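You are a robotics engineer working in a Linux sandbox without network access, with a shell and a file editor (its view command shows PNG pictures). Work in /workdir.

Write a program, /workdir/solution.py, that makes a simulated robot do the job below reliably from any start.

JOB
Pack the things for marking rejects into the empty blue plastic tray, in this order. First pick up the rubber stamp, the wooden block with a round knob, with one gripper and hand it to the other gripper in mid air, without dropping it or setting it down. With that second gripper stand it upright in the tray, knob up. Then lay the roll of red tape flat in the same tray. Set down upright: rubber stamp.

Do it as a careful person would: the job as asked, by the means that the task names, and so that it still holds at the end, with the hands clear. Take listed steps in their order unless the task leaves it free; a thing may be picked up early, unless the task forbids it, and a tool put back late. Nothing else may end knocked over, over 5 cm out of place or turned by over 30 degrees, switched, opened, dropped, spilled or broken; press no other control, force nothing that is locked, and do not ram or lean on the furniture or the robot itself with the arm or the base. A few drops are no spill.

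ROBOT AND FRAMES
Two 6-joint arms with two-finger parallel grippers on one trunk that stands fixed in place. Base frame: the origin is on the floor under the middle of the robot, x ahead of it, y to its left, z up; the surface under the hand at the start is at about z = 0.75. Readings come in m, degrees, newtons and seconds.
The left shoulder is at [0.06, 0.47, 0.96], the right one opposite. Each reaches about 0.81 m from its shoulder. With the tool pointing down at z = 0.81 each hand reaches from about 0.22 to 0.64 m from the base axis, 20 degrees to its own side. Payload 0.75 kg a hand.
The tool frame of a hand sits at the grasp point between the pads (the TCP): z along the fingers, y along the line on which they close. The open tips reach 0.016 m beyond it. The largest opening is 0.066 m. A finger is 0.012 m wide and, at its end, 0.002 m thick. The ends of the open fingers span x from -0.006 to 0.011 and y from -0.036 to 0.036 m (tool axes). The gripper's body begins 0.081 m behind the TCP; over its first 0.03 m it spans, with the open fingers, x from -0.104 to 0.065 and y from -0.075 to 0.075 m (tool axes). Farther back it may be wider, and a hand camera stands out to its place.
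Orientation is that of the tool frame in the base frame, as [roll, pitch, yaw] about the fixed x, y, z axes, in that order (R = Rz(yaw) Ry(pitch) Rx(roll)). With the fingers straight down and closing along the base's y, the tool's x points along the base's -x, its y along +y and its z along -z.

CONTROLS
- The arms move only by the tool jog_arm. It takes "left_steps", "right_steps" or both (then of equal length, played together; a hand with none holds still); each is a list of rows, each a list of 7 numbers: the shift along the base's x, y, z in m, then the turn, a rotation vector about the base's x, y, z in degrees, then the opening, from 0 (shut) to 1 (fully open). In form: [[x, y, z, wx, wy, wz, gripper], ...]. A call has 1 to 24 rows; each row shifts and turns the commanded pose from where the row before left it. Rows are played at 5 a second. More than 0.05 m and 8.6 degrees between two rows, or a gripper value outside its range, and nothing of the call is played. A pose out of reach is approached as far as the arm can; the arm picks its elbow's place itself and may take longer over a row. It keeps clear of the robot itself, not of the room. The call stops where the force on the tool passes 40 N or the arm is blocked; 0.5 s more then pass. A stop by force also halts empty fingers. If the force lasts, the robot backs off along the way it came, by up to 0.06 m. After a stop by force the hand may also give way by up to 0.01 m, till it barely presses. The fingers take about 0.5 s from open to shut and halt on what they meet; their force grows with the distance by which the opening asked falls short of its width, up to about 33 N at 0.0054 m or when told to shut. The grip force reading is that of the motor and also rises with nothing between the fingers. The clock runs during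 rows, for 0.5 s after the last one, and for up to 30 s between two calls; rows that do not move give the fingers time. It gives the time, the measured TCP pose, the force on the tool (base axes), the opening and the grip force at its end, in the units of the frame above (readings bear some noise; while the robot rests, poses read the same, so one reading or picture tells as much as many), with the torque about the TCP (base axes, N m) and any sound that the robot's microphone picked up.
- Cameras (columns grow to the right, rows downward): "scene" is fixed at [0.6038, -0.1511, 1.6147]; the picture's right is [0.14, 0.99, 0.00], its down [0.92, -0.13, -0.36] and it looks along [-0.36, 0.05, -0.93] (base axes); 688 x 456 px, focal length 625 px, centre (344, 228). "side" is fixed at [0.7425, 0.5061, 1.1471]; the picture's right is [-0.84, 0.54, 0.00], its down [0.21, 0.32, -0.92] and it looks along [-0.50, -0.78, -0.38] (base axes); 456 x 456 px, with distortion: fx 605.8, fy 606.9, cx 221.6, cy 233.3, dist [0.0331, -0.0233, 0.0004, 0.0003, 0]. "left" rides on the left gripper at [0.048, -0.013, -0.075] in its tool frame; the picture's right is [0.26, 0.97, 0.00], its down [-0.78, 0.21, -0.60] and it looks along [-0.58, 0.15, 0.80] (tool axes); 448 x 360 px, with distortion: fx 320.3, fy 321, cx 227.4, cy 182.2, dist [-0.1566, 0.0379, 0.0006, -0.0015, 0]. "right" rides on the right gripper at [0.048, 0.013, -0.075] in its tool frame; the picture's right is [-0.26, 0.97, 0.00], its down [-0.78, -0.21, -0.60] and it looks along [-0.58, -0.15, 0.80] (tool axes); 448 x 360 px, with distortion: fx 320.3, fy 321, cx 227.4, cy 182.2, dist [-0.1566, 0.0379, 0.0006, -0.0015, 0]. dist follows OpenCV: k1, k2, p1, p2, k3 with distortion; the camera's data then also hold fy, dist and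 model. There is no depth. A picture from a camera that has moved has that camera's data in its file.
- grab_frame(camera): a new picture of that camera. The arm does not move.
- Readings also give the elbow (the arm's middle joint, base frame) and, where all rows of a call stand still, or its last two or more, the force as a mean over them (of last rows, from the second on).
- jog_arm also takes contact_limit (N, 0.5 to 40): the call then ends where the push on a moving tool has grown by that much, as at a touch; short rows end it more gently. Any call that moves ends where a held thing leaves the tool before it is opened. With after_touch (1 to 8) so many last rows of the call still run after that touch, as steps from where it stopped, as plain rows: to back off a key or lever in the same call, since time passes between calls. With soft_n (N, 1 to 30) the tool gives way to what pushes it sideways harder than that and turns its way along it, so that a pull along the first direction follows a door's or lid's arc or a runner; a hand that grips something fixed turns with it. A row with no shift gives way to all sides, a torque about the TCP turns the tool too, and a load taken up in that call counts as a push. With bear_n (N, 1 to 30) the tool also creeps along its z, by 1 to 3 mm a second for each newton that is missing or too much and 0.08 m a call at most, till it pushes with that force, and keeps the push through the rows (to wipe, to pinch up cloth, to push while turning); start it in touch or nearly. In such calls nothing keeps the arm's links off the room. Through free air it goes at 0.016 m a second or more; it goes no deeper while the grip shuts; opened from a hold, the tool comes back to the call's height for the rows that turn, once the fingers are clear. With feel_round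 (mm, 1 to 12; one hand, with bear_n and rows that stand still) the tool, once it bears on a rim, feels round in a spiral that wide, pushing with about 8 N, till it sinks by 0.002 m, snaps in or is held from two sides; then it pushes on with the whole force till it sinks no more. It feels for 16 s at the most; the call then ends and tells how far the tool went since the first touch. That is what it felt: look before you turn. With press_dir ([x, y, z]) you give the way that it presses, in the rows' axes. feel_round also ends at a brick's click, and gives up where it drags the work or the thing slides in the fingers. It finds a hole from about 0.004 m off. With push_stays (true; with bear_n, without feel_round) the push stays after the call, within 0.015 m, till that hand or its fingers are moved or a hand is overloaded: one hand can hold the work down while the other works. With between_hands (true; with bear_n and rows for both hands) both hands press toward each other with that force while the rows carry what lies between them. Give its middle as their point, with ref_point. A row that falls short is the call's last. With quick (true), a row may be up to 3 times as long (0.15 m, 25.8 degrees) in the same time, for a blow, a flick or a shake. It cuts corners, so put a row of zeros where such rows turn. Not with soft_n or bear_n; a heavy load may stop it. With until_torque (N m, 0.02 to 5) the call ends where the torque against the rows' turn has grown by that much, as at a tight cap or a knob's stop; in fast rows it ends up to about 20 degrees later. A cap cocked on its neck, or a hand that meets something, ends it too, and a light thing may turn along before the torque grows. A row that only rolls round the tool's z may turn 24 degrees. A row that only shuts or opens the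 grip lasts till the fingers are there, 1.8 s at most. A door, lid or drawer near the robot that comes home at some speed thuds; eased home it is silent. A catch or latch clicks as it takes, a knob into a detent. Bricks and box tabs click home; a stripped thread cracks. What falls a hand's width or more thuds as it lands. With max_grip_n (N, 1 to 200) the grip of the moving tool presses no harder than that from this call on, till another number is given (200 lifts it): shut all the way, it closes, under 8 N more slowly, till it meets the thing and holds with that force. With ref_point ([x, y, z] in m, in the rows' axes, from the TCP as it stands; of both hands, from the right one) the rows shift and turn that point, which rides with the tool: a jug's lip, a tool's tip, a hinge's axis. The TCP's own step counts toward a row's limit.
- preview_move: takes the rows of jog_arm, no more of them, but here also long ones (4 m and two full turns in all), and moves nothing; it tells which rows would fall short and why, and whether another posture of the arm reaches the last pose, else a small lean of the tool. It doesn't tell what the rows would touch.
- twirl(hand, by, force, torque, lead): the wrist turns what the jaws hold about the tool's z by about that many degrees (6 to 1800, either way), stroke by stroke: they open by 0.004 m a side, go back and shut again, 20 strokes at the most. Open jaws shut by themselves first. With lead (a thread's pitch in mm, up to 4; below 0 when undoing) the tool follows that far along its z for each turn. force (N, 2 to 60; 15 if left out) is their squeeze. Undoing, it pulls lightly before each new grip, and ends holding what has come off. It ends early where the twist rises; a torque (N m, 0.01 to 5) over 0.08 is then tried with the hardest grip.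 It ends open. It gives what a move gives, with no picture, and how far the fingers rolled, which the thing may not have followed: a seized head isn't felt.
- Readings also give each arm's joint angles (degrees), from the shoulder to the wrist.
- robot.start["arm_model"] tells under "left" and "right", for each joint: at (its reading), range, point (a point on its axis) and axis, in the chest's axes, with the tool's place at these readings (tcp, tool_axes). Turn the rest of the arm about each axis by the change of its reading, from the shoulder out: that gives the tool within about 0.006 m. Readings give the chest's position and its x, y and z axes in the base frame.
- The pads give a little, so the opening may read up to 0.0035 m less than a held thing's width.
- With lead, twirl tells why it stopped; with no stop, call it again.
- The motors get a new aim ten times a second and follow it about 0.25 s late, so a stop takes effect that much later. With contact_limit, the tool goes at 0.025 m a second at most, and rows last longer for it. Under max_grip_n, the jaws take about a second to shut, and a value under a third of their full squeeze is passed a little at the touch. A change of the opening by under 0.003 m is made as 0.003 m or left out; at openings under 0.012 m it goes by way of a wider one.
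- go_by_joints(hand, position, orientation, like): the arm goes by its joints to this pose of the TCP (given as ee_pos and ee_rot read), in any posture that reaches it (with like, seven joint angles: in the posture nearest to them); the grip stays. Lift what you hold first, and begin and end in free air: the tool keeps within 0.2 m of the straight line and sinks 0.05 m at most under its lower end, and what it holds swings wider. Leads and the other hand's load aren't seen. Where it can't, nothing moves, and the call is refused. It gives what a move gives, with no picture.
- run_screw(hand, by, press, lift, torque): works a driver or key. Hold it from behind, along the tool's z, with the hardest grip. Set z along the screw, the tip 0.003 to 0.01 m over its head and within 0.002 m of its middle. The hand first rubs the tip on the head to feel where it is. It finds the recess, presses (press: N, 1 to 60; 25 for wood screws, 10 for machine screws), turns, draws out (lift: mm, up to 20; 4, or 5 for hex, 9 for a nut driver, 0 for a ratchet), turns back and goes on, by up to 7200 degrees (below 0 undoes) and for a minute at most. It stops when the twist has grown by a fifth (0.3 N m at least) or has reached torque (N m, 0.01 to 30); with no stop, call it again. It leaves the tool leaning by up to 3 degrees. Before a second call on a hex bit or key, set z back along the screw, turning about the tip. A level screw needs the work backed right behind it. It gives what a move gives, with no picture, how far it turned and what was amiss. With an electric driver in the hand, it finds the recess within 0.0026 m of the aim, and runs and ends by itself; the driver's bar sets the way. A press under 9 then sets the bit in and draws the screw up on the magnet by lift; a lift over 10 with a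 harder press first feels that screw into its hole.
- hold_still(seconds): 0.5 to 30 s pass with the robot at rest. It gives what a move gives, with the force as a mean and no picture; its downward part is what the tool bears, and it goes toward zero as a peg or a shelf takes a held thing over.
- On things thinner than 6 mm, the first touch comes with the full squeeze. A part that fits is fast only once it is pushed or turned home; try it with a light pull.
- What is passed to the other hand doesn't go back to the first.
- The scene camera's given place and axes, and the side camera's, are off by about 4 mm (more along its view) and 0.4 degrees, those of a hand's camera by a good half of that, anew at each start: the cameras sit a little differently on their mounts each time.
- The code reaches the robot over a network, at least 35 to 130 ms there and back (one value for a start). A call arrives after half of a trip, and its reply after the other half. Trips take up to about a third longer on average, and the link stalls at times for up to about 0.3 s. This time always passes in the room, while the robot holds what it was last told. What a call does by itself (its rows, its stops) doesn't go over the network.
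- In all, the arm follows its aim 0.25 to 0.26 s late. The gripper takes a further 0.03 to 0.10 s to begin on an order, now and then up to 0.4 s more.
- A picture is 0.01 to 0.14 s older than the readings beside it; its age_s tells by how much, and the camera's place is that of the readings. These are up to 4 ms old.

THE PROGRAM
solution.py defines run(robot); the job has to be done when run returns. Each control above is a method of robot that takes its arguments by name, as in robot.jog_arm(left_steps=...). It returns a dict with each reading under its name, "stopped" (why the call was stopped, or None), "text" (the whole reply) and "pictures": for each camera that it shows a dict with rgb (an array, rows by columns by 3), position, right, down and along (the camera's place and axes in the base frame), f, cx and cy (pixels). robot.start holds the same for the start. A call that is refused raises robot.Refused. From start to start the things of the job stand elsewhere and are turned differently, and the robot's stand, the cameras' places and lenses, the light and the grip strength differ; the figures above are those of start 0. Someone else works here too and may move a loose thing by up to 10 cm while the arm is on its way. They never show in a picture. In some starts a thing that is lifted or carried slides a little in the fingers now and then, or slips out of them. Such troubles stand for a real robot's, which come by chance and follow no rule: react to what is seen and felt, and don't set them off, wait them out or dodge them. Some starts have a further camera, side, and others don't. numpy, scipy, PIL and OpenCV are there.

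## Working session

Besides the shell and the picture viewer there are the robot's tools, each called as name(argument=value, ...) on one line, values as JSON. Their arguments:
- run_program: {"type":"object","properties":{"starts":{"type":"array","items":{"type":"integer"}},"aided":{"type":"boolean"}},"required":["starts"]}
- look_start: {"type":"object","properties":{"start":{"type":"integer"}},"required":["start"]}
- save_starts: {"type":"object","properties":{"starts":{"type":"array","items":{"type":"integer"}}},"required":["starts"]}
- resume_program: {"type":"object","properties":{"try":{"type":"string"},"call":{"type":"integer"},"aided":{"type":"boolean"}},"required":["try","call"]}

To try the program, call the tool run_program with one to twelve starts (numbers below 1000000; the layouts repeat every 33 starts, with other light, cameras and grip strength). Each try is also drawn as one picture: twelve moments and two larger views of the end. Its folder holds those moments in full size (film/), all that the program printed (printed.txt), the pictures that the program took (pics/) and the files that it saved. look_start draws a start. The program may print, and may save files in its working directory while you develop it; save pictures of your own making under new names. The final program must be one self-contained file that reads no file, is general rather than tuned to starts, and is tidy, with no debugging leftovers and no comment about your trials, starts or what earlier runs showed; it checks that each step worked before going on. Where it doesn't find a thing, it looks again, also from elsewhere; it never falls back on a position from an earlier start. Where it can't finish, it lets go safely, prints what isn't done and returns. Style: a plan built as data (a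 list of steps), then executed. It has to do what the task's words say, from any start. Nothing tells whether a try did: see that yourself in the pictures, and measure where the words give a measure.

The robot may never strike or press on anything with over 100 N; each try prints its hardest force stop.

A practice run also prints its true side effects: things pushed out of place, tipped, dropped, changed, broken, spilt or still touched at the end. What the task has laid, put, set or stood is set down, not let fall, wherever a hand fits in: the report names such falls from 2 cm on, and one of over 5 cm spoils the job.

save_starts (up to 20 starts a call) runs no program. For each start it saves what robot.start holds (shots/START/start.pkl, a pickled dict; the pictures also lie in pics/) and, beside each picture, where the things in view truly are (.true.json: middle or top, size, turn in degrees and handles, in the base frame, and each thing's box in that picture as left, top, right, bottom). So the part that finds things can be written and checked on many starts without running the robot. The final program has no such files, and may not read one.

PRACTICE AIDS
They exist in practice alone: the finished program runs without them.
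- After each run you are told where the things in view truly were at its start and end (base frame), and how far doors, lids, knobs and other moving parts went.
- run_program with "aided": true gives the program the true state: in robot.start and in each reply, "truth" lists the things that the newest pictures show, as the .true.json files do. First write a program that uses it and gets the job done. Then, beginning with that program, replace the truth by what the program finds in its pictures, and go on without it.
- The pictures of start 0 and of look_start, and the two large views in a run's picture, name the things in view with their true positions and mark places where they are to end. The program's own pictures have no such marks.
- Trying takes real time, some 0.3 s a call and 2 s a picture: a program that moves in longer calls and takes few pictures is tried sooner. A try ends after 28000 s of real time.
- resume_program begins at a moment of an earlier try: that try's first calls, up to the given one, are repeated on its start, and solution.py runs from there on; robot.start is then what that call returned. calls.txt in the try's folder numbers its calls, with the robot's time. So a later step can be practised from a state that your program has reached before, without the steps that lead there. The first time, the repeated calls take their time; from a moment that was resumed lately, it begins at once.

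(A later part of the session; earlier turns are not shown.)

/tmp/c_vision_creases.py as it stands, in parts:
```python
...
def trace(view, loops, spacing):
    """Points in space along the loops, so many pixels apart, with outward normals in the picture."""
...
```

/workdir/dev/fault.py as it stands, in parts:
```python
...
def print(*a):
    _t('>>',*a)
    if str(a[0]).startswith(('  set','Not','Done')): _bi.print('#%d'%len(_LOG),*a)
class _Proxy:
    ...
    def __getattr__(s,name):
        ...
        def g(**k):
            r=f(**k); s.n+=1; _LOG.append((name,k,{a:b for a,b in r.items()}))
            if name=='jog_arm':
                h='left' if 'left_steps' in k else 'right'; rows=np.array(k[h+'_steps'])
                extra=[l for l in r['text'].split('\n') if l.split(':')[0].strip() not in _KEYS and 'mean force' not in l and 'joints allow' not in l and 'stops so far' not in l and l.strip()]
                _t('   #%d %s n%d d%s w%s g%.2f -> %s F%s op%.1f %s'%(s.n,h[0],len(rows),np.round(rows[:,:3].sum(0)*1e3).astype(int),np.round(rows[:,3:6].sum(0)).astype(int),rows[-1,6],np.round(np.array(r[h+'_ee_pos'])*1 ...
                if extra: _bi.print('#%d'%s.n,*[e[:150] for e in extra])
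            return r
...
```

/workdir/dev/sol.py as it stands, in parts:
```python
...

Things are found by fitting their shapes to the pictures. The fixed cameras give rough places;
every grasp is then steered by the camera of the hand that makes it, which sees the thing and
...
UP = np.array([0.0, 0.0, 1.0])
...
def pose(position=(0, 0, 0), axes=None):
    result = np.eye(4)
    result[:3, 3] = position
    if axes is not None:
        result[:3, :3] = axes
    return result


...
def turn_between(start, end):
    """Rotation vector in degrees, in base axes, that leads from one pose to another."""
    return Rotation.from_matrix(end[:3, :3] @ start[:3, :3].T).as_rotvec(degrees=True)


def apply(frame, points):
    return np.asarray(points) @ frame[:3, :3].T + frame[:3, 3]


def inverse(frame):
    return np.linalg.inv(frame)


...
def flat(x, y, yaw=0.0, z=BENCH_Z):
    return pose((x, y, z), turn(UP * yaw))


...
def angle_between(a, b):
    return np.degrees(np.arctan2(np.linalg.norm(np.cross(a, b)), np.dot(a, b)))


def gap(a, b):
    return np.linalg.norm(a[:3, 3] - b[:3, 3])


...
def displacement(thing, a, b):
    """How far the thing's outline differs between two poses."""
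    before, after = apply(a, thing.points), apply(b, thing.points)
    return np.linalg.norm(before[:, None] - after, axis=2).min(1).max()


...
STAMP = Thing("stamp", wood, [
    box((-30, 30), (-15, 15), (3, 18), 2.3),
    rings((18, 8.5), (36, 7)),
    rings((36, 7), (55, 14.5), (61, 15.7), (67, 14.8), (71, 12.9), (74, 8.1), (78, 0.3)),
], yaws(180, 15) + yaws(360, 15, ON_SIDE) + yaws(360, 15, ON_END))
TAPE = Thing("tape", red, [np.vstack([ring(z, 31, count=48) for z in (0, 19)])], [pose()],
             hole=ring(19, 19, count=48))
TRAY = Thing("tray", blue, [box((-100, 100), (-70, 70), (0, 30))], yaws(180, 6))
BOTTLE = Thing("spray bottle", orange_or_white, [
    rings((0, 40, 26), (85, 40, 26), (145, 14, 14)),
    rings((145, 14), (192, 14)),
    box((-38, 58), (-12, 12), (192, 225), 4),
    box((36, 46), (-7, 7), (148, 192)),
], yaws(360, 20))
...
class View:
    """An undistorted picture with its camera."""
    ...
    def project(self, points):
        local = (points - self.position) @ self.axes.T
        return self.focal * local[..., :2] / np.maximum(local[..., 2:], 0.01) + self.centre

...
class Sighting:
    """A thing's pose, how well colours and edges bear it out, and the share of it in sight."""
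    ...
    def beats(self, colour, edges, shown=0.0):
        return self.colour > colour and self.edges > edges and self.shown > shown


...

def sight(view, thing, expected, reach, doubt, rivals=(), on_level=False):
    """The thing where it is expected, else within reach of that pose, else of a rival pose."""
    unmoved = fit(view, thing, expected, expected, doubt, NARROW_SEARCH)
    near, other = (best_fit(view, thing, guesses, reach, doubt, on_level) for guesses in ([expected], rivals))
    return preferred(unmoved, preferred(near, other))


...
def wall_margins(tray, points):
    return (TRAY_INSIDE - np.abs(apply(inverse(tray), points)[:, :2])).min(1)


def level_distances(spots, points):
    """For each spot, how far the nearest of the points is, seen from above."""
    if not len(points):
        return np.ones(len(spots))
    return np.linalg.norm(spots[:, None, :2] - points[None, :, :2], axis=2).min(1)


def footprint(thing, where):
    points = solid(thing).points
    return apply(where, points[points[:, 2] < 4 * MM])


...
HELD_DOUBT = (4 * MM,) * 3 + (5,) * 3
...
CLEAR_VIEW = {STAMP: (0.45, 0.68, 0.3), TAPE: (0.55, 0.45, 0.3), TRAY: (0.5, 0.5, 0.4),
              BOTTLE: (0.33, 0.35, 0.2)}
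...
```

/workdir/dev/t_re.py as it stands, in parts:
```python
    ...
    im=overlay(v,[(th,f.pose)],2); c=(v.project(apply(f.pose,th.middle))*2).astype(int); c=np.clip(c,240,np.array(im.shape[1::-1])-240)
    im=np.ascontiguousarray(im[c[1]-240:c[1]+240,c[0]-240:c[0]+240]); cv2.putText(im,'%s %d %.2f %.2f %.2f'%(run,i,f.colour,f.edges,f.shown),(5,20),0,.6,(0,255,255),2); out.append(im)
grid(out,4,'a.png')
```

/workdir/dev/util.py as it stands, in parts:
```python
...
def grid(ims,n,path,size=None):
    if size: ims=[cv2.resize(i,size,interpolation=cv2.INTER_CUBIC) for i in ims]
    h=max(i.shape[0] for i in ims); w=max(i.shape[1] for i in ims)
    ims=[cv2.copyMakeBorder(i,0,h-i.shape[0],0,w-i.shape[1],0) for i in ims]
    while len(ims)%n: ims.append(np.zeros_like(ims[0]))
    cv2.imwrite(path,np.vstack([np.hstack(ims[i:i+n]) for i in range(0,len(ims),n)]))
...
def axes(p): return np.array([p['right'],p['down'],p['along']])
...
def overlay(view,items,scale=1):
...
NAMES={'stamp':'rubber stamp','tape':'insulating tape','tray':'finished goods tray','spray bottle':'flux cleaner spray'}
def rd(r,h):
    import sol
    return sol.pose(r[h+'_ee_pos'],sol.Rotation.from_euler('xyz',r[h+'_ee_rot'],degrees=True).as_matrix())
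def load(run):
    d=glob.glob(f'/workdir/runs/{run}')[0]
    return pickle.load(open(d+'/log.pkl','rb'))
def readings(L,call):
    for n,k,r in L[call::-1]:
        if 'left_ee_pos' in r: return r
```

run_program(starts=[777777,201026,293,1314,33,78,113,853,9063,90919,68,850001], aided=true)

```text
start 777777: the program ran to its end; ended at 235 s after 150 calls; force stops 0; side effects: none; picture: runs/020_start777777/film.png
truly, at the start (base frame, m): rubber stamp middle [0.509, -0.181, 0.789], turned -101.0 degrees; finished goods tray middle [0.517, 0.007, 0.765], turned -135.0 degrees; insulating tape middle [0.381, -0.23, 0.759], turned -47.0 degrees; flux cleaner spray trigger middle [0.594, -0.226, 0.93], turned to -0.0 degrees (shut 0.0, open 20.0); ink pad middle [0.452, -0.325, 0.758], turned -135.0 degrees; flux cleaner spray middle [0.573, -0.247, 0.862], turned -135.0 degrees; scouring sponge middle [0.29, -0.191, 0.766]; lot card middle [0.375, -0.078, 0.75], turned -135.0 degrees; soldering station plug middle [0.424, 0.043, 0.668], turned -135.0 degrees; battery tester switch middle [0.602, 0.135, 0.789], turned to -24.0 degrees (shut -24.0, open 24.0); battery tester cord middle [0.668, 0.047, 0.758]; battery tester middle [0.675, 0.193, 0.773], turned -120.0 degrees; battery tester spring contact middle [0.695, 0.18, 0.79], slid to -0.0 (shut 0.0, open 0.006); battery tester plug middle [0.695, -0.115, 0.764], turned -135.0 degrees
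truly, at the end (base frame, m): rubber stamp middle [0.561, -0.015, 0.791], turned 148.0 degrees; finished goods tray middle [0.517, 0.007, 0.765], turned -135.0 degrees; insulating tape middle [0.483, 0.021, 0.762], turned -3.0 degrees; scouring sponge middle [0.29, -0.191, 0.766]; ink pad middle [0.452, -0.325, 0.758], turned -135.0 degrees; flux cleaner spray trigger middle [0.594, -0.226, 0.93], turned to -0.0 degrees (shut 0.0, open 20.0); flux cleaner spray middle [0.573, -0.247, 0.862], turned -135.0 degrees; lot card middle [0.375, -0.078, 0.75], turned -135.0 degrees; battery tester switch middle [0.602, 0.135, 0.789], turned to -24.0 degrees (shut -24.0, open 24.0)
truly, parts that move: flux cleaner spray trigger turns from 0 (shut) to 20 (open) degrees: -0 at the start, -0 to -0 on the way, -0 at the end; battery tester switch turns from -24 (shut) to 24 (open) degrees: -24 at the start, -24 to -24 on the way, -24 at the end; battery tester spring contact slides from 0 (shut) to 6 (open) mm: -0 at the start, -0 to -0 on the way, -0 at the end
#150 Done: the stamp stands in the tray and the tape lies beside it.

start 201026: the program ran to its end; ended at 246 s after 151 calls; force stops 0; side effects: none; picture: runs/020_start201026/film.png
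truly, at the start (base frame, m): rubber stamp middle [0.518, -0.182, 0.789], turned -146.0 degrees; finished goods tray middle [0.477, -0.007, 0.765], turned 61.0 degrees; insulating tape middle [0.389, -0.191, 0.759], turned -135.0 degrees; flux cleaner spray trigger middle [0.559, -0.261, 0.93], turned to -0.0 degrees (shut 0.0, open 20.0); flux cleaner spray middle [0.537, -0.283, 0.862], turned -135.0 degrees; ink pad middle [0.417, -0.36, 0.758], turned -135.0 degrees; scouring sponge middle [0.255, -0.226, 0.766]; lot card middle [0.339, -0.113, 0.75], turned -135.0 degrees; battery tester switch middle [0.567, 0.099, 0.789], turned to -24.0 degrees (shut -24.0, open 24.0); battery tester plug middle [0.66, -0.151, 0.764], turned -135.0 degrees; soldering station plug middle [0.388, 0.008, 0.668], turned -135.0 degrees; battery tester spring contact middle [0.66, 0.145, 0.79], slid to -0.0 (shut 0.0, open 0.006); battery tester middle [0.64, 0.158, 0.773], turned -120.0 degrees; battery tester cord middle [0.633, 0.011, 0.758]
truly, at the end (base frame, m): rubber stamp middle [0.532, -0.001, 0.791], turned -23.0 degrees; finished goods tray middle [0.477, -0.007, 0.765], turned 61.0 degrees; insulating tape middle [0.438, 0.015, 0.762], turned -143.0 degrees; flux cleaner spray trigger middle [0.559, -0.261, 0.93], turned to -0.0 degrees (shut 0.0, open 20.0); scouring sponge middle [0.255, -0.226, 0.766]; ink pad middle [0.417, -0.36, 0.758], turned -135.0 degrees; flux cleaner spray middle [0.537, -0.283, 0.862], turned -135.0 degrees; lot card middle [0.339, -0.113, 0.75], turned -135.0 degrees; battery tester switch middle [0.567, 0.099, 0.789], turned to -24.0 degrees (shut -24.0, open 24.0)
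truly, parts that move: flux cleaner spray trigger turns from 0 (shut) to 20 (open) degrees: -0 at the start, -0 to -0 on the way, -0 at the end; battery tester switch turns from -24 (shut) to 24 (open) degrees: -24 at the start, -24 to -24 on the way, -24 at the end; battery tester spring contact slides from 0 (shut) to 6 (open) mm: -0 at the start, -0 to -0 on the way, -0 at the end
#151 Done: the stamp stands in the tray and the tape lies beside it.

start 293: the program ran to its end; ended at 262 s after 150 calls; force stops 0; side effects: none; picture: runs/020_start293/film.png
truly, at the start (base frame, m): rubber stamp middle [0.578, -0.152, 0.789], turned -140.0 degrees; finished goods tray middle [0.517, 0.028, 0.765], turned -131.0 degrees; insulating tape middle [0.443, -0.142, 0.759], turned 49.0 degrees; flux cleaner spray trigger middle [0.594, -0.226, 0.93], turned to -0.0 degrees (shut 0.0, open 20.0); scouring sponge middle [0.29, -0.191, 0.766]; flux cleaner spray middle [0.573, -0.247, 0.862], turned -135.0 degrees; lot card middle [0.375, -0.078, 0.75], turned -135.0 degrees; ink pad middle [0.452, -0.325, 0.758], turned -135.0 degrees; battery tester switch middle [0.602, 0.135, 0.789], turned to -24.0 degrees (shut -24.0, open 24.0); soldering station plug middle [0.424, 0.043, 0.668], turned -135.0 degrees; battery tester plug middle [0.695, -0.115, 0.764], turned -135.0 degrees; battery tester cord middle [0.668, 0.048, 0.758]; battery tester middle [0.675, 0.193, 0.773], turned -120.0 degrees; battery tester spring contact middle [0.695, 0.18, 0.79], slid to -0.0 (shut 0.0, open 0.006)
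truly, at the end (base frame, m): rubber stamp middle [0.561, 0.001, 0.791], turned -27.0 degrees; finished goods tray middle [0.517, 0.028, 0.765], turned -132.0 degrees; insulating tape middle [0.485, 0.046, 0.762], turned 81.0 degrees; scouring sponge middle [0.29, -0.191, 0.766]; ink pad middle [0.452, -0.325, 0.758], turned -135.0 degrees; flux cleaner spray trigger middle [0.594, -0.226, 0.93], turned to -0.0 degrees (shut 0.0, open 20.0); flux cleaner spray middle [0.573, -0.247, 0.862], turned -135.0 degrees; lot card middle [0.375, -0.078, 0.75], turned -135.0 degrees; battery tester switch middle [0.602, 0.135, 0.789], turned to -24.0 degrees (shut -24.0, open 24.0)
truly, parts that move: flux cleaner spray trigger turns from 0 (shut) to 20 (open) degrees: -0 at the start, -0 to -0 on the way, -0 at the end; battery tester switch turns from -24 (shut) to 24 (open) degrees: -24 at the start, -24 to -24 on the way, -24 at the end; battery tester spring contact slides from 0 (shut) to 6 (open) mm: -0 at the start, -0 to -0 on the way, -0 at the end
#150 Done: the stamp stands in the tray and the tape lies beside it.

start 1314: the program ran to its end; ended at 240 s after 144 calls; force stops 0; side effects: none; picture: runs/020_start1314/film.png
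truly, at the start (base frame, m): rubber stamp middle [0.559, -0.156, 0.789], turned 169.0 degrees; finished goods tray middle [0.552, 0.042, 0.765], turned -135.0 degrees; insulating tape middle [0.487, -0.081, 0.759], turned -53.0 degrees; lot card middle [0.41, -0.042, 0.75], turned -135.0 degrees; plastic cup middle [0.46, -1.025, 1.01], turned -135.0 degrees; soldering station plug middle [0.459, 0.078, 0.668], turned -135.0 degrees; battery tester switch middle [0.638, 0.17, 0.789], turned to -24.0 degrees (shut -24.0, open 24.0); scouring sponge middle [0.325, -0.156, 0.766]; top tool cabinet drawer middle [0.39, -1.097, 0.872], slid to 0.0 (shut 0.0, open 0.375); second tool cabinet drawer middle [0.39, -1.097, 0.779], slid to 0.0 (shut 0.0, open 0.375); battery tester cord middle [0.704, 0.082, 0.758]
truly, at the end (base frame, m): rubber stamp middle [0.584, 0.006, 0.791], turned -58.0 degrees; finished goods tray middle [0.553, 0.042, 0.765], turned -135.0 degrees; insulating tape middle [0.508, 0.051, 0.762], turned -52.0 degrees; scouring sponge middle [0.325, -0.156, 0.766]; ink pad middle [0.488, -0.29, 0.758], turned -135.0 degrees; flux cleaner spray trigger middle [0.63, -0.19, 0.93], turned to -0.0 degrees (shut 0.0, open 20.0); flux cleaner spray middle [0.608, -0.212, 0.862], turned -135.0 degrees; battery tester switch middle [0.638, 0.17, 0.789], turned to -24.0 degrees (shut -24.0, open 24.0)
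truly, parts that move: battery tester switch turns from -24 (shut) to 24 (open) degrees: -24 at the start, -24 to -24 on the way, -24 at the end; top tool cabinet drawer slides from 0 (shut) to 375 (open) mm: 0 at the start, 0 to 0 on the way, 0 at the end; second tool cabinet drawer slides from 0 (shut) to 375 (open) mm: 0 at the start, 0 to 0 on the way, 0 at the end; flux cleaner spray trigger turns from 0 (shut) to 20 (open) degrees: -0 at the start, -0 to -0 on the way, -0 at the end; battery tester spring contact slides from 0 (shut) to 6 (open) mm: -0 at the start, -0 to -0 on the way, -0 at the end
#144 Done: the stamp stands in the tray and the tape lies beside it.

start 33: the program ran to its end; ended at 264 s after 154 calls; force stops 0; side effects: none; picture: runs/020_start33/film.png
truly, at the start (base frame, m): rubber stamp middle [0.509, -0.181, 0.789], turned -101.0 degrees; finished goods tray middle [0.517, 0.007, 0.765], turned -135.0 degrees; insulating tape middle [0.381, -0.23, 0.759], turned -47.0 degrees; flux cleaner spray trigger middle [0.594, -0.226, 0.93], turned to -0.0 degrees (shut 0.0, open 20.0); flux cleaner spray middle [0.573, -0.247, 0.862], turned -135.0 degrees; lot card middle [0.375, -0.078, 0.75], turned -135.0 degrees; ink pad middle [0.452, -0.325, 0.758], turned -135.0 degrees; soldering station plug middle [0.424, 0.043, 0.668], turned -135.0 degrees; scouring sponge middle [0.29, -0.191, 0.766]; battery tester switch middle [0.602, 0.135, 0.789], turned to -24.0 degrees (shut -24.0, open 24.0); battery tester cord middle [0.668, 0.047, 0.758]; battery tester middle [0.675, 0.193, 0.773], turned -120.0 degrees; battery tester spring contact middle [0.695, 0.18, 0.79], slid to -0.0 (shut 0.0, open 0.006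); battery tester plug middle [0.695, -0.116, 0.764], turned -135.0 degrees
truly, at the end (base frame, m): rubber stamp middle [0.565, -0.013, 0.791], turned 147.0 degrees; finished goods tray middle [0.517, 0.006, 0.765], turned -135.0 degrees; insulating tape middle [0.482, 0.016, 0.762], turned -1.0 degrees; scouring sponge middle [0.29, -0.191, 0.766]; ink pad middle [0.452, -0.325, 0.758], turned -135.0 degrees; flux cleaner spray trigger middle [0.594, -0.226, 0.93], turned to -0.0 degrees (shut 0.0, open 20.0); flux cleaner spray middle [0.573, -0.247, 0.862], turned -135.0 degrees; lot card middle [0.375, -0.078, 0.75], turned -135.0 degrees; battery tester switch middle [0.602, 0.135, 0.789], turned to -24.0 degrees (shut -24.0, open 24.0)
truly, parts that move: flux cleaner spray trigger turns from 0 (shut) to 20 (open) degrees: -0 at the start, -0 to -0 on the way, -0 at the end; battery tester switch turns from -24 (shut) to 24 (open) degrees: -24 at the start, -24 to -24 on the way, -24 at the end; battery tester spring contact slides from 0 (shut) to 6 (open) mm: -0 at the start, -0 to -0 on the way, -0 at the end
#154 Done: the stamp stands in the tray and the tape lies beside it.

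start 78: the program ran to its end; ended at 267 s after 154 calls; force stops 0; side effects: none; picture: runs/020_start78/film.png
truly, at the start (base frame, m): rubber stamp middle [0.566, -0.168, 0.789], turned -92.0 degrees; finished goods tray middle [0.476, 0.004, 0.765], turned 44.0 degrees; insulating tape middle [0.389, -0.191, 0.759], turned -135.0 degrees; flux cleaner spray trigger middle [0.559, -0.261, 0.93], turned to -0.0 degrees (shut 0.0, open 20.0); flux cleaner spray middle [0.537, -0.283, 0.862], turned -135.0 degrees; ink pad middle [0.417, -0.36, 0.758], turned -135.0 degrees; scouring sponge middle [0.255, -0.226, 0.766]; battery tester switch middle [0.567, 0.099, 0.789], turned to -24.0 degrees (shut -24.0, open 24.0); lot card middle [0.339, -0.113, 0.75], turned -135.0 degrees; soldering station plug middle [0.388, 0.008, 0.668], turned -135.0 degrees; battery tester cord middle [0.633, 0.012, 0.758]; battery tester spring contact middle [0.66, 0.145, 0.79], slid to -0.0 (shut 0.0, open 0.006); battery tester middle [0.64, 0.158, 0.773], turned -120.0 degrees; battery tester plug middle [0.66, -0.151, 0.764], turned -135.0 degrees
truly, at the end (base frame, m): rubber stamp middle [0.518, -0.021, 0.791], turned 142.0 degrees; finished goods tray middle [0.476, 0.004, 0.765], turned 44.0 degrees; insulating tape middle [0.453, 0.024, 0.762], turned -97.0 degrees; flux cleaner spray trigger middle [0.559, -0.261, 0.93], turned to -0.0 degrees (shut 0.0, open 20.0); scouring sponge middle [0.255, -0.226, 0.766]; ink pad middle [0.417, -0.36, 0.758], turned -135.0 degrees; flux cleaner spray middle [0.537, -0.283, 0.862], turned -135.0 degrees; lot card middle [0.339, -0.113, 0.75], turned -135.0 degrees; battery tester switch middle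 [0.567, 0.099, 0.789], turned to -24.0 degrees (shut -24.0, open 24.0)
truly, parts that move: flux cleaner spray trigger turns from 0 (shut) to 20 (open) degrees: -0 at the start, -0 to -0 on the way, -0 at the end; battery tester switch turns from -24 (shut) to 24 (open) degrees: -24 at the start, -24 to -24 on the way, -24 at the end; battery tester spring contact slides from 0 (shut) to 6 (open) mm: -0 at the start, -0 to -0 on the way, -0 at the end
#154 Done: the stamp stands in the tray and the tape lies beside it.

start 113: the program ran to its end; ended at 243 s after 135 calls; force stops 0; side effects: none; picture: runs/020_start113/film.png
truly, at the start (base frame, m): rubber stamp middle [0.598, -0.102, 0.789], turned 41.0 degrees; finished goods tray middle [0.529, 0.036, 0.765], turned 51.0 degrees; insulating tape middle [0.451, -0.14, 0.759], turned 3.0 degrees; scouring sponge middle [0.29, -0.191, 0.766]; lot card middle [0.375, -0.078, 0.75], turned -135.0 degrees; flux cleaner spray trigger middle [0.594, -0.226, 0.93], turned to -0.0 degrees (shut 0.0, open 20.0); flux cleaner spray middle [0.573, -0.247, 0.862], turned -135.0 degrees; ink pad middle [0.452, -0.325, 0.758], turned -135.0 degrees; battery tester switch middle [0.602, 0.135, 0.789], turned to -24.0 degrees (shut -24.0, open 24.0); soldering station plug middle [0.424, 0.043, 0.668], turned -135.0 degrees
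truly, at the end (base frame, m): rubber stamp middle [0.569, 0.012, 0.791], turned 154.0 degrees; finished goods tray middle [0.53, 0.037, 0.765], turned 51.0 degrees; insulating tape middle [0.491, 0.053, 0.762], turned 45.0 degrees; scouring sponge middle [0.29, -0.191, 0.766]; ink pad middle [0.452, -0.325, 0.758], turned -135.0 degrees; flux cleaner spray trigger middle [0.594, -0.226, 0.93], turned to -0.0 degrees (shut 0.0, open 20.0); flux cleaner spray middle [0.573, -0.247, 0.862], turned -135.0 degrees; lot card middle [0.375, -0.078, 0.75], turned -135.0 degrees; battery tester switch middle [0.602, 0.135, 0.789], turned to -24.0 degrees (shut -24.0, open 24.0)
truly, parts that move: flux cleaner spray trigger turns from 0 (shut) to 20 (open) degrees: -0 at the start, -0 to -0 on the way, -0 at the end; battery tester switch turns from -24 (shut) to 24 (open) degrees: -24 at the start, -24 to -24 on the way, -24 at the end; battery tester spring contact slides from 0 (shut) to 6 (open) mm: -0 at the start, -0 to -0 on the way, -0 at the end
#135 Done: the stamp stands in the tray and the tape lies beside it.

start 853: the program ran to its end; ended at 238 s after 143 calls; force stops 0; side effects: none; picture: runs/020_start853/film.png
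truly, at the start (base frame, m): rubber stamp middle [0.562, -0.102, 0.789], turned -16.0 degrees; finished goods tray middle [0.548, 0.088, 0.765], turned 51.0 degrees; insulating tape middle [0.447, -0.14, 0.759], turned -33.0 degrees; scouring sponge middle [0.325, -0.155, 0.766]; ink pad middle [0.488, -0.29, 0.758], turned -135.0 degrees; flux cleaner spray trigger middle [0.63, -0.19, 0.93], turned to -0.0 degrees (shut 0.0, open 20.0); flux cleaner spray middle [0.608, -0.212, 0.862], turned -135.0 degrees; lot card middle [0.41, -0.042, 0.75], turned -135.0 degrees; soldering station plug middle [0.459, 0.079, 0.668], turned -135.0 degrees; battery tester plug middle [0.731, -0.08, 0.764], turned -135.0 degrees
truly, at the end (base frame, m): rubber stamp middle [0.58, 0.054, 0.791], turned 126.0 degrees; finished goods tray middle [0.548, 0.088, 0.765], turned 51.0 degrees; insulating tape middle [0.508, 0.095, 0.762], turned -9.0 degrees; scouring sponge middle [0.325, -0.155, 0.766]; ink pad middle [0.488, -0.29, 0.758], turned -135.0 degrees; flux cleaner spray trigger middle [0.63, -0.19, 0.93], turned to -0.0 degrees (shut 0.0, open 20.0); flux cleaner spray middle [0.608, -0.212, 0.862], turned -135.0 degrees; battery tester switch middle [0.637, 0.17, 0.789], turned to -24.0 degrees (shut -24.0, open 24.0)
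truly, parts that move: flux cleaner spray trigger turns from 0 (shut) to 20 (open) degrees: -0 at the start, -0 to -0 on the way, -0 at the end; battery tester switch turns from -24 (shut) to 24 (open) degrees: -24 at the start, -24 to -24 on the way, -24 at the end; battery tester spring contact slides from 0 (shut) to 6 (open) mm: -0 at the start, -0 to -0 on the way, -0 at the end
#143 Done: the stamp stands in the tray and the tape lies beside it.

start 9063: the program ran to its end; ended at 291 s after 172 calls; force stops 0; side effects: none; picture: runs/020_start9063/film.png
truly, at the start (base frame, m): rubber stamp middle [0.529, -0.16, 0.789], turned -29.0 degrees; finished goods tray middle [0.565, -0.029, 0.765], turned 39.0 degrees; insulating tape middle [0.441, -0.217, 0.759], turned -114.0 degrees; scouring sponge middle [0.325, -0.226, 0.766]; lot card middle [0.41, -0.113, 0.75], turned -135.0 degrees; flux cleaner spray trigger middle [0.63, -0.261, 0.93], turned to -0.0 degrees (shut 0.0, open 20.0); flux cleaner spray middle [0.608, -0.283, 0.862], turned -135.0 degrees; ink pad middle [0.488, -0.36, 0.758], turned -135.0 degrees; soldering station plug middle [0.459, 0.008, 0.668], turned -135.0 degrees; battery tester switch middle [0.638, 0.1, 0.789], turned to -24.0 degrees (shut -24.0, open 24.0)
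truly, at the end (base frame, m): rubber stamp middle [0.581, -0.002, 0.791], turned 149.0 degrees; finished goods tray middle [0.564, -0.03, 0.765], turned 39.0 degrees; insulating tape middle [0.581, -0.077, 0.762], turned -110.0 degrees; scouring sponge middle [0.325, -0.226, 0.766]; ink pad middle [0.488, -0.36, 0.758], turned -135.0 degrees; flux cleaner spray trigger middle [0.63, -0.261, 0.93], turned to -0.0 degrees (shut 0.0, open 20.0); flux cleaner spray middle [0.608, -0.283, 0.862], turned -135.0 degrees; lot card middle [0.41, -0.113, 0.75], turned -135.0 degrees
truly, parts that move: flux cleaner spray trigger turns from 0 (shut) to 20 (open) degrees: -0 at the start, -0 to -0 on the way, -0 at the end; battery tester switch turns from -24 (shut) to 24 (open) degrees: -24 at the start, -24 to -24 on the way, -24 at the end; battery tester spring contact slides from 0 (shut) to 6 (open) mm: -0 at the start, -0 to -0 on the way, -0 at the end
#172 Done: the stamp stands in the tray and the tape lies beside it.

start 90919: the program ran to its end; ended at 260 s after 157 calls; force stops 0; side effects: none; picture: runs/020_start90919/film.png
truly, at the start (base frame, m): rubber stamp middle [0.509, -0.226, 0.789], turned -138.0 degrees; finished goods tray middle [0.517, -0.064, 0.765], turned -135.0 degrees; insulating tape middle [0.397, -0.238, 0.759], turned -120.0 degrees; flux cleaner spray trigger middle [0.594, -0.297, 0.93], turned to -0.0 degrees (shut 0.0, open 20.0); flux cleaner spray middle [0.573, -0.318, 0.862], turned -135.0 degrees; ink pad middle [0.452, -0.396, 0.758], turned -135.0 degrees; scouring sponge middle [0.29, -0.262, 0.766]; lot card middle [0.375, -0.148, 0.75], turned -135.0 degrees; battery tester switch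 middle [0.602, 0.064, 0.789], turned to -24.0 degrees (shut -24.0, open 24.0); soldering station plug middle [0.424, -0.028, 0.668], turned -135.0 degrees; battery tester plug middle [0.695, -0.186, 0.764], turned -135.0 degrees; battery tester cord middle [0.668, -0.024, 0.758]; battery tester middle [0.675, 0.122, 0.773], turned -120.0 degrees; battery tester spring contact middle [0.695, 0.109, 0.79], slid to -0.0 (shut 0.0, open 0.006)
truly, at the end (base frame, m): rubber stamp middle [0.528, -0.042, 0.791], turned -32.0 degrees; finished goods tray middle [0.518, -0.064, 0.765], turned -135.0 degrees; insulating tape middle [0.542, -0.119, 0.762], turned -95.0 degrees; scouring sponge middle [0.29, -0.262, 0.766]; flux cleaner spray trigger middle [0.594, -0.297, 0.93], turned to -0.0 degrees (shut 0.0, open 20.0); ink pad middle [0.452, -0.396, 0.758], turned -135.0 degrees; flux cleaner spray middle [0.573, -0.318, 0.862], turned -135.0 degrees; lot card middle [0.375, -0.148, 0.75], turned -135.0 degrees
truly, parts that move: flux cleaner spray trigger turns from 0 (shut) to 20 (open) degrees: -0 at the start, -0 to -0 on the way, -0 at the end; battery tester switch turns from -24 (shut) to 24 (open) degrees: -24 at the start, -24 to -24 on the way, -24 at the end; battery tester spring contact slides from 0 (shut) to 6 (open) mm: -0 at the start, -0 to -0 on the way, -0 at the end
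#157 Done: the stamp stands in the tray and the tape lies beside it.

start 68: the program ran to its end; ended at 238 s after 145 calls; force stops 0; side effects: none; picture: runs/020_start68/film.png
truly, at the start (base frame, m): rubber stamp middle [0.51, -0.22, 0.789], turned 52.0 degrees; finished goods tray middle [0.525, 0.032, 0.765], turned 40.0 degrees; insulating tape middle [0.424, -0.155, 0.759], turned -135.0 degrees; flux cleaner spray trigger middle [0.594, -0.226, 0.93], turned to -0.0 degrees (shut 0.0, open 20.0); scouring sponge middle [0.29, -0.191, 0.766]; flux cleaner spray middle [0.573, -0.247, 0.862], turned -135.0 degrees; lot card middle [0.375, -0.078, 0.75], turned -135.0 degrees; ink pad middle [0.452, -0.325, 0.758], turned -135.0 degrees; battery tester switch middle [0.602, 0.135, 0.789], turned to -24.0 degrees (shut -24.0, open 24.0); soldering station plug middle [0.424, 0.043, 0.668], turned -135.0 degrees; battery tester plug middle [0.695, -0.115, 0.764], turned -135.0 degrees; battery tester cord middle [0.668, 0.047, 0.758]; battery tester middle [0.675, 0.193, 0.773], turned -120.0 degrees; battery tester spring contact middle [0.695, 0.18, 0.79], slid to -0.0 (shut 0.0, open 0.006)
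truly, at the end (base frame, m): rubber stamp middle [0.574, 0.006, 0.791], turned 153.0 degrees; finished goods tray middle [0.525, 0.031, 0.765], turned 40.0 degrees; insulating tape middle [0.498, 0.035, 0.762], turned -95.0 degrees; scouring sponge middle [0.29, -0.191, 0.766]; ink pad middle [0.452, -0.325, 0.758], turned -135.0 degrees; flux cleaner spray trigger middle [0.594, -0.226, 0.93], turned to -0.0 degrees (shut 0.0, open 20.0); flux cleaner spray middle [0.573, -0.247, 0.862], turned -135.0 degrees; lot card middle [0.375, -0.078, 0.75], turned -135.0 degrees; battery tester switch middle [0.602, 0.135, 0.789], turned to -24.0 degrees (shut -24.0, open 24.0)
truly, parts that move: flux cleaner spray trigger turns from 0 (shut) to 20 (open) degrees: -0 at the start, -0 to -0 on the way, -0 at the end; battery tester switch turns from -24 (shut) to 24 (open) degrees: -24 at the start, -24 to -24 on the way, -24 at the end; battery tester spring contact slides from 0 (shut) to 6 (open) mm: -0 at the start, -0 to -0 on the way, -0 at the end
#145 Done: the stamp stands in the tray and the tape lies beside it.

start 850001: the program ran to its end; ended at 233 s after 147 calls; force stops 0; side effects: none; picture: runs/020_start850001/film.png
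truly, at the start (base frame, m): rubber stamp middle [0.489, -0.206, 0.789], turned 66.0 degrees; finished goods tray middle [0.482, -0.028, 0.765], turned -135.0 degrees; insulating tape middle [0.397, -0.178, 0.759], turned -33.0 degrees; flux cleaner spray trigger middle [0.559, -0.261, 0.93], turned to -0.0 degrees (shut 0.0, open 20.0); flux cleaner spray middle [0.537, -0.283, 0.862], turned -135.0 degrees; ink pad middle [0.417, -0.36, 0.758], turned -135.0 degrees; lot card middle [0.339, -0.113, 0.75], turned -135.0 degrees; scouring sponge middle [0.255, -0.226, 0.766]; battery tester switch middle [0.567, 0.099, 0.789], turned to -24.0 degrees (shut -24.0, open 24.0); soldering station plug middle [0.388, 0.008, 0.668], turned -135.0 degrees; battery tester plug middle [0.66, -0.151, 0.764], turned -135.0 degrees; battery tester cord middle [0.633, 0.011, 0.758]; battery tester spring contact middle [0.66, 0.145, 0.79], slid to -0.0 (shut 0.0, open 0.006); battery tester middle [0.64, 0.158, 0.773], turned -120.0 degrees
truly, at the end (base frame, m): rubber stamp middle [0.522, -0.051, 0.791], turned -33.0 degrees; finished goods tray middle [0.482, -0.028, 0.765], turned -135.0 degrees; insulating tape middle [0.453, -0.004, 0.762], turned -18.0 degrees; flux cleaner spray trigger middle [0.559, -0.261, 0.93], turned to -0.0 degrees (shut 0.0, open 20.0); scouring sponge middle [0.255, -0.226, 0.766]; ink pad middle [0.417, -0.36, 0.758], turned -135.0 degrees; flux cleaner spray middle [0.537, -0.283, 0.862], turned -135.0 degrees; lot card middle [0.339, -0.113, 0.75], turned -135.0 degrees; battery tester switch middle [0.567, 0.099, 0.789], turned to -24.0 degrees (shut -24.0, open 24.0)
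truly, parts that move: flux cleaner spray trigger turns from 0 (shut) to 20 (open) degrees: -0 at the start, -0 to -0 on the way, -0 at the end; battery tester switch turns from -24 (shut) to 24 (open) degrees: -24 at the start, -24 to -24 on the way, -24 at the end; battery tester spring contact slides from 0 (shut) to 6 (open) mm: -0 at the start, -0 to -0 on the way, -0 at the end
#147 Done: the stamp stands in the tray and the tape lies beside it.
```

```bash
cd /workdir/dev; cat > t_margin.py <<'E'
from util import *
import sol,sys,re
from sol import *
TH={t.name:t for t in (STAMP,TAPE,TRAY,BOTTLE)}; R={}
def add(k,v,run): R.setdefault(k,[]).append((float(v),run))
for d in sorted(sum((glob.glob('/workdir/runs/'+g) for g in sys.argv[1:]),[])):
    run=d.split('/')[-1]; L,S,st=load(run); run=run.replace('_start','/')
    for i,s in enumerate(S):
        cam=list(L[s['call']][2]['pictures'])[0]; th=TH[s['thing']]; q=s['q']
        if s['kind']=='sight' and cam!='scene' and q[0]>.2:
            k='held' if s['args'][1]==HELD_DOUBT else 'first' if s['args'][0]>.03 else 'later'
            add(f'{k} {th.name} c',q[0],f'{run}:{i}'); add(f'{k} {th.name} e',q[1],f'{run}:{i}')
            add(f'{k} {th.name} -move',-1e3*(displacement(th,s['pose'],s['expected']) if k=='held' else gap(s['pose'],s['expected'])),f'{run}:{i}')
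        if s['kind']=='search' and s['args'][0] is not None and th is not BOTTLE and Sighting(s['pose'],*q).beats(*CLEAR_VIEW[th]) and q[2]<.9:
            add(f'watch {th.name} -move',-1e3*displacement(th,s['pose'],s['expected']),f'{run}:{i}')
    for l in open(d+'/trace.txt'):
        if l.startswith('>> touch'): z=float(re.findall(r'[-0-9.]+',l.split('[')[1])[2]); add('touch z',z,run); add('-touch z',-z,run)
    add('-force',-max(np.linalg.norm(r[h+'_ft_force']) for n,k,r in L if n=='jog_arm' for h in('left','right')),run)
    T={t['name']:t for t in L[-1][2].get('truth',[])}
    if all(NAMES[n] in T for n in('stamp','tape','tray')):
        P={th:flat(*T[NAMES[th.name]]['centre'][:2],T[NAMES[th.name]]['yaw']+(90 if th is TRAY else 0)) for th in(STAMP,TAPE,TRAY)}
        for th in(STAMP,TAPE): add('wall '+th.name,1e3*wall_margins(P[TRAY],footprint(th,P[th])).min(),run)
        add('stamp-tape',1e3*level_distances(footprint(STAMP,P[STAMP]),footprint(TAPE,P[TAPE])).min(),run)
for k in sorted(R):
    a=sorted(R[k]); print('%-20s n%3d med %6.2f low'%(k,len(a),a[len(a)//2][0]),' '.join('%.2f(%s)'%x for x in a[:3]))
E
python3 t_margin.py '018*' '020*'
```

```text
-force               n 22 med -29.70 low -38.27(020/853) -33.33(018/66) -32.91(018/75)
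-touch z             n 43 med   1.20 low -9.40(020/1314) -6.30(018/512310) -4.80(018/150)
first stamp -move    n 54 med  -9.01 low -28.77(020/9063:7) -28.46(018/75:6) -26.40(018/87:5)
first stamp c        n 54 med   0.84 low 0.70(018/66:5) 0.70(020/850001:5) 0.72(018/31415:6)
first stamp e        n 54 med   0.91 low 0.78(020/1314:5) 0.79(020/777777:5) 0.80(020/850001:5)
first tape -move     n 32 med  -7.54 low -95.86(018/31415:29) -17.82(018/66:28) -14.44(020/293:28)
first tape c         n 32 med   0.94 low 0.77(018/31415:29) 0.90(020/201026:31) 0.90(018/150:29)
first tape e         n 32 med   0.77 low 0.66(020/9063:32) 0.67(018/75:30) 0.67(020/777777:28)
held stamp -move     n132 med  -1.42 low -5.59(020/850001:9) -5.37(020/777777:9) -4.91(018/75:18)
held stamp c         n132 med   0.64 low 0.45(020/113:22) 0.47(018/66:18) 0.48(020/9063:23)
held stamp e         n132 med   0.66 low 0.42(020/293:21) 0.42(018/30:21) 0.46(020/78:21)
held tape -move      n 84 med  -3.20 low -7.77(020/293:36) -7.17(020/293:35) -6.69(020/777777:32)
held tape c          n 84 med   0.85 low 0.54(018/111882:40) 0.58(018/111882:36) 0.62(020/113:38)
held tape e          n 84 med   0.69 low 0.45(020/201026:39) 0.49(020/201026:44) 0.49(020/113:38)
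later stamp -move    n122 med  -1.37 low -8.50(020/850001:13) -4.78(020/33:6) -4.73(020/201026:13)
later stamp c        n122 med   0.80 low 0.58(020/201026:8) 0.59(020/853:9) 0.59(020/90919:15)
later stamp e        n122 med   0.91 low 0.66(020/201026:8) 0.67(020/78:8) 0.70(018/111882:8)
later tape -move     n 54 med  -1.13 low -5.94(020/850001:29) -5.03(020/33:29) -4.13(020/9063:33)
later tape c         n 54 med   0.92 low 0.75(018/150:31) 0.83(018/512310:31) 0.86(020/201026:34)
later tape e         n 54 med   0.78 low 0.60(018/150:31) 0.61(020/33:31) 0.62(018/512310:31)
stamp-tape           n 22 med  26.31 low 20.22(018/31415) 20.50(020/78) 20.53(018/150)
touch z              n 43 med  -1.20 low -8.10(020/293) -5.90(020/68) -5.50(020/201026)
wall stamp           n 22 med  19.89 low 13.68(018/359) 14.55(018/512310) 14.76(020/9063)
wall tape            n 22 med  19.79 low -227.65(018/777777) 10.17(020/90919) 10.55(020/1314)
watch stamp -move    n 21 med  -0.32 low -10.15(020/90919:25) -4.89(020/68:25) -4.72(020/1314:25)
watch tape -move     n  5 med  -0.80 low -1.47(020/78:27) -1.06(020/777777:27) -0.80(020/293:27)
watch tray -move     n101 med  -0.64 low -9.31(020/1314:20) -9.20(020/1314:22) -6.33(020/201026:45)
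```

```bash
cd /workdir/dev; cat > t_zoom2.py <<'E'
from util import *
import sol,sys
from sol import *
TH={t.name:t for t in (STAMP,TAPE,TRAY,BOTTLE)}; out=[]
for run,i in eval(sys.argv[1]):
    L,S,st=load(run); s=S[i]; cam,p=list(L[s['call']][2]['pictures'].items())[0]; v=View(p); th=TH[s['thing']]
    k=2 if cam=='scene' else 1
    im=overlay(v,[(th,s['expected'],(0,0,255)),(th,s['pose'])],k); c=(v.project(apply(s['pose'],th.middle))*k).astype(int); c=np.clip(c,200,np.array(im.shape[1::-1])-200)
    im=np.ascontiguousarray(im[c[1]-200:c[1]+200,c[0]-200:c[0]+200]); cv2.putText(im,'%s %d %.2f %.2f %.2f'%(run[9:],i,*s['q']),(5,20),0,.6,(0,255,255),2); out.append(im)
grid(out,3,'a.png')
E
python3 t_zoom2.py "[('020_start90919',25),('020_start1314',20),('018_start111882',40),('020_start293',36),('020_start293',21),('020_start850001',13)]"; grep -E "SEE (3|25|26|27) " ../runs/020_start90919/trace.txt | cut -c1-180
```

```text
  SEE 3 search scene tape @[ 400 -241  750] d[0. 0. 0.] w[ 0.  -0.  -1.2] c0.91 e0.84 s0.97 ([0.397, -0.238, 0.759], -120.0, 0, [0.75, 0.769])
  SEE 25 search scene stamp @[531 -45 750] d[-0.5 -6.8 -2. ] w[ 0.  -0.   5.7] c0.90 e0.77 s0.89 ([0.527, -0.043, 0.791], -32.0, 0, [0.752, 0.83])
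  SEE 26 search scene tape @[ 400 -241  750] d[0.3 0.2 0. ] w[ 0.  -0.   0.5] c0.91 e0.90 s0.98 ([0.397, -0.238, 0.759], -120.0, 0, [0.75, 0.769])
  SEE 27 search scene tape @[ 400 -241  750] d[0. 0. 0.] w[0. 0. 0.] c0.00 e0.00 s0.00 ([0.397, -0.238, 0.759], -120.0, 0, [0.75, 0.769])
```

View /workdir/dev/a.png

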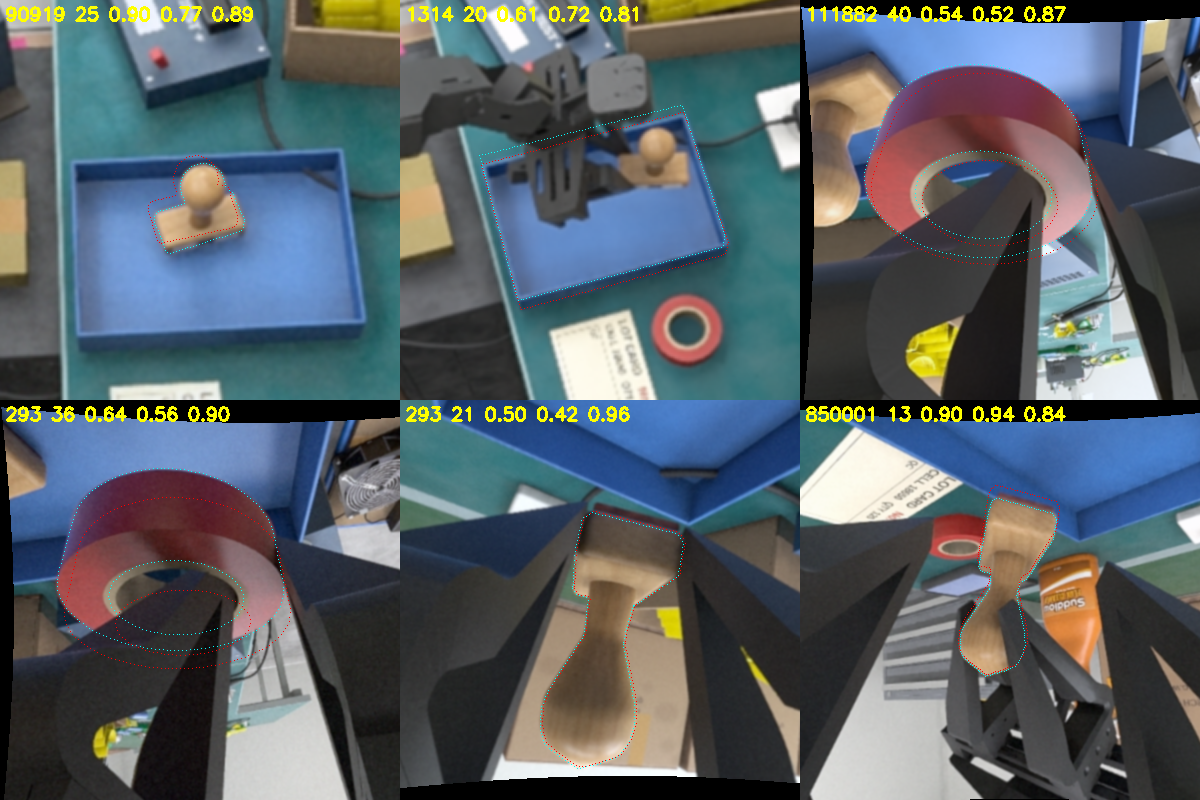

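```bash
cd /workdir/dev; cat > t_swivel.py <<'E'
from util import *
import sol,sys
from sol import *
for d in sorted(sum((glob.glob('/workdir/runs/'+g) for g in sys.argv[1:]),[])):
    run=d.split('/')[-1]; L,S,st=load(run); o=[]; t=[]
    for i,s in enumerate(S):
        if s['kind']=='sight' and s['args'][1]==HELD_DOUBT and s['thing']=='tape':
            r=readings(L,s['call']); T=rd(r,'right'); w=T[:3,:3].T@turn_between(s['expected'],s['pose']); dd=T[:3,:3].T@(s['pose'][:3,3]-s['expected'][:3,3])*1e3
            o.append('%5.1f/%4.1f,%4.1f'%(w[1],dd[0],dd[2])); tr=[x for x in L[s['call']][2].get('truth',[]) if x['name']=='insulating tape']
            t.append('%d(%d)'%(tr[0]['tilt'],angle_between(s['pose'][:3,2],UP)) if tr else '-')
    g=max(r['right_grip_force'] for n,k,r in L if n=='jog_arm')
    print('%-16s'%run[4:],' | '.join(o),' tilt',*t,'grip %.0f'%g)
E
python3 t_swivel.py '018*' '020*'
```

```text
start111882       -0.6/ 2.4,-2.2 |  -0.3/-2.5,-1.4 |   0.1/ 2.8, 1.4 |   0.3/ 2.3, 1.4  tilt 3(4) 3(4) 8(9) 7(7) grip 34
start150           0.9/ 5.4,-2.9 |  -0.2/-1.6,-1.4 |  -0.5/ 1.1, 2.2 |  -0.0/ 0.5, 0.9  tilt 2(6) 2(5) 9(8) 7(8) grip 28
start30           -0.5/-0.5,-0.7 |  -0.2/-2.4,-1.7 |  -2.9/ 1.0, 1.4 |  -0.5/-0.3,-0.2  tilt 1(2) 1(2) 6(10) 5(8) grip 34
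start31415         0.1/-1.4, 0.3 |  -0.1/-2.2,-3.2 |  -0.5/ 2.0, 3.1 |   0.0/-0.3, 0.2  tilt 1(2) 1(2) 2(1) 2(0) grip 34
start359           0.1/-0.4,-0.1 |  -0.3/-1.7,-1.6 |  -0.7/ 2.2, 2.1 |  -0.4/-1.5,-0.7  tilt 0(3) 0(4) 8(9) 8(8) grip 34
start512310       -0.0/ 0.1,-1.7 |  -0.3/-2.3,-1.2 |  -0.1/ 2.5, 2.1 |  -0.1/-1.2, 0.1  tilt 1(5) 1(5) 8(9) 7(8) grip 25
start66           -0.8/-3.1,-0.8 |  -0.3/-1.6,-1.1 |  -0.0/ 1.8, 1.6 |  -0.6/-0.6, 0.5  tilt 2(2) 2(2) 7(8) 7(8) grip 32
start75            0.0/-0.0,-0.1 |  -0.5/-3.2,-2.3 |  -0.4/ 2.5, 2.4 |  -0.2/-0.4,-1.4  tilt 1(2) 2(2) 5(7) 6(8) grip 26
start777777        tilt grip 33
start87            0.0/-2.1,-0.1 |  -0.3/-1.8,-1.2 |  -0.3/ 1.9, 1.8 |   0.2/-0.6,-0.1  tilt 1(2) 1(1) 11(9) 9(7) grip 34
start113          -1.6/ 0.0, 0.4 |  -1.6/-4.0,-2.9 |  -2.2/ 3.5, 2.7 |   0.7/-0.5,-0.0  tilt 2(4) 4(5) 13(17) 12(15) grip 33
start1314         -0.2/ 1.4,-1.6 |  -0.2/-3.7,-4.2 |  -0.4/ 3.5, 4.9 |  -0.1/-0.9, 0.4  tilt 1(2) 2(3) 14(15) 15(16) grip 22
start201026       -2.2/ 3.0,-2.1 |  -1.3/-4.3,-2.8 |   0.7/ 4.5, 2.4 |  -0.7/-0.7, 1.9  tilt 4(4) 5(5) 5(8) 5(8) grip 28
start293          -0.7/ 1.6,-1.5 |  -0.2/-5.7,-4.2 |  -0.8/ 5.7, 4.4 |  -0.3/-0.6, 1.8  tilt 1(4) 2(4) 8(8) 8(7) grip 34
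start33           -0.1/ 3.0,-1.7 |  -0.5/-3.4,-2.5 |  -2.8/ 2.0, 2.0 |   1.7/ 0.0, 2.6  tilt 1(1) 1(2) 6(11) 4(6) grip 29
start68           -1.4/-0.5,-0.7 |  -0.7/-3.2,-2.1 |  -0.8/ 2.7, 2.4 |  -0.4/-0.9, 0.5  tilt 2(8) 2(8) 11(9) 9(7) grip 34
start777777       -1.0/ 3.9,-2.0 |  -0.5/-2.9,-2.2 |  -1.6/ 2.2, 1.7 |   1.4/ 1.1,-0.8  tilt 2(1) 2(2) 6(10) 5(7) grip 34
start78           -0.3/ 0.0,-0.4 |  -0.7/-4.5,-3.0 |  -0.2/ 4.5, 4.0 |  -0.1/-1.7, 0.1  tilt 0(2) 1(2) 7(9) 6(8) grip 26
start850001       -0.5/ 2.6,-1.1 |  -0.4/-2.1,-1.8 |  -0.2/ 1.7, 2.0 |   0.1/ 0.1, 0.9  tilt 1(2) 1(3) 3(2) 5(0) grip 34
start853          -0.1/-0.1,-0.2 |  -0.3/-2.6,-2.7 |  -0.7/ 2.1, 2.7 |   0.5/-0.6, 0.3  tilt 1(4) 1(4) 20(24) 20(23) grip 25
start9063         -0.5/ 2.1,-0.9 |  -0.7/-3.6,-2.7 |   0.9/ 3.5, 2.3 |   0.0/ 1.3,-0.0  tilt 1(0) 1(0) 10(8) 9(8) grip 34
start90919        -0.3/-1.1,-0.6 |  -0.7/-4.1,-3.4 |   0.2/ 3.8, 3.0 |  -0.1/-1.1, 0.8  tilt 1(3) 1(4) 5(9) 4(8) grip 34
```

```bash
cd /workdir/dev; cat > t_dbg2.py <<'E'
from util import *
import sol,sys
from sol import *
L,S,st=load('020_start293')
def cam(p): return pose(p['position'],axes(p).T)
C={h:inverse(rd(st,h))@cam(st['pictures'][h]) for h in('left','right')}
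for i in (34,35,36,37,39):
    s=S[i]; n,k,r=L[s['call']]; print(i,s['thing'],k,[x for x in r if x!='text'][:6],'| prev',L[s['call']-1][0])
    h=k['camera']
    if h in C: print('   tool by camera - last read',((cam(r['pictures'][h])@inverse(C[h]))[:3,3]-rd(readings(L,s['call']-1),h)[:3,3]).round(4)*1e3, r['pictures'][h].get('age_s'))
print(L[S[35]['call']][2]['text'][:600])
D=[]
for d in sorted(glob.glob('/workdir/runs/020*')):
    L,S,st=load(d.split('/')[-1]); C={h:inverse(rd(st,h))@cam(st['pictures'][h]) for h in('left','right')}
    for s in S:
        n,k,r=L[s['call']]; h=k['camera']
        if h in C and s['kind']=='sight': D.append((s['args'][1]==HELD_DOUBT,1e3*gap(cam(r['pictures'][h])@inverse(C[h]),rd(readings(L,s['call']-1),h))))
D=np.array(D); print([np.percentile(D[D[:,0]==k,1],[50,90,99,100]).round(1) for k in(0,1)])
E
python3 t_dbg2.py
```

```text
34 stamp {'camera': 'scene'} ['stopped', 'taken', 'truth', 'pictures'] | prev grab_frame
35 tape {'camera': 'right'} ['stopped', 'taken', 'truth', 'pictures'] | prev grab_frame
   tool by camera - last read [3.1 1.3 6.6] 0.106
36 tape {'camera': 'right'} ['stopped', 'taken', 'truth', 'pictures'] | prev jog_arm
   tool by camera - last read [ 0.9 -0.4 -0. ] 0.103
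37 tape {'camera': 'scene'} ['stopped', 'taken', 'truth', 'pictures'] | prev grab_frame
39 tray {'camera': 'scene'} ['stopped', 'taken', 'truth', 'pictures'] | prev jog_arm
taken
[array([0.6, 1.1, 2. , 2.6]), array([0.8, 2.8, 5.9, 7.4])]
```

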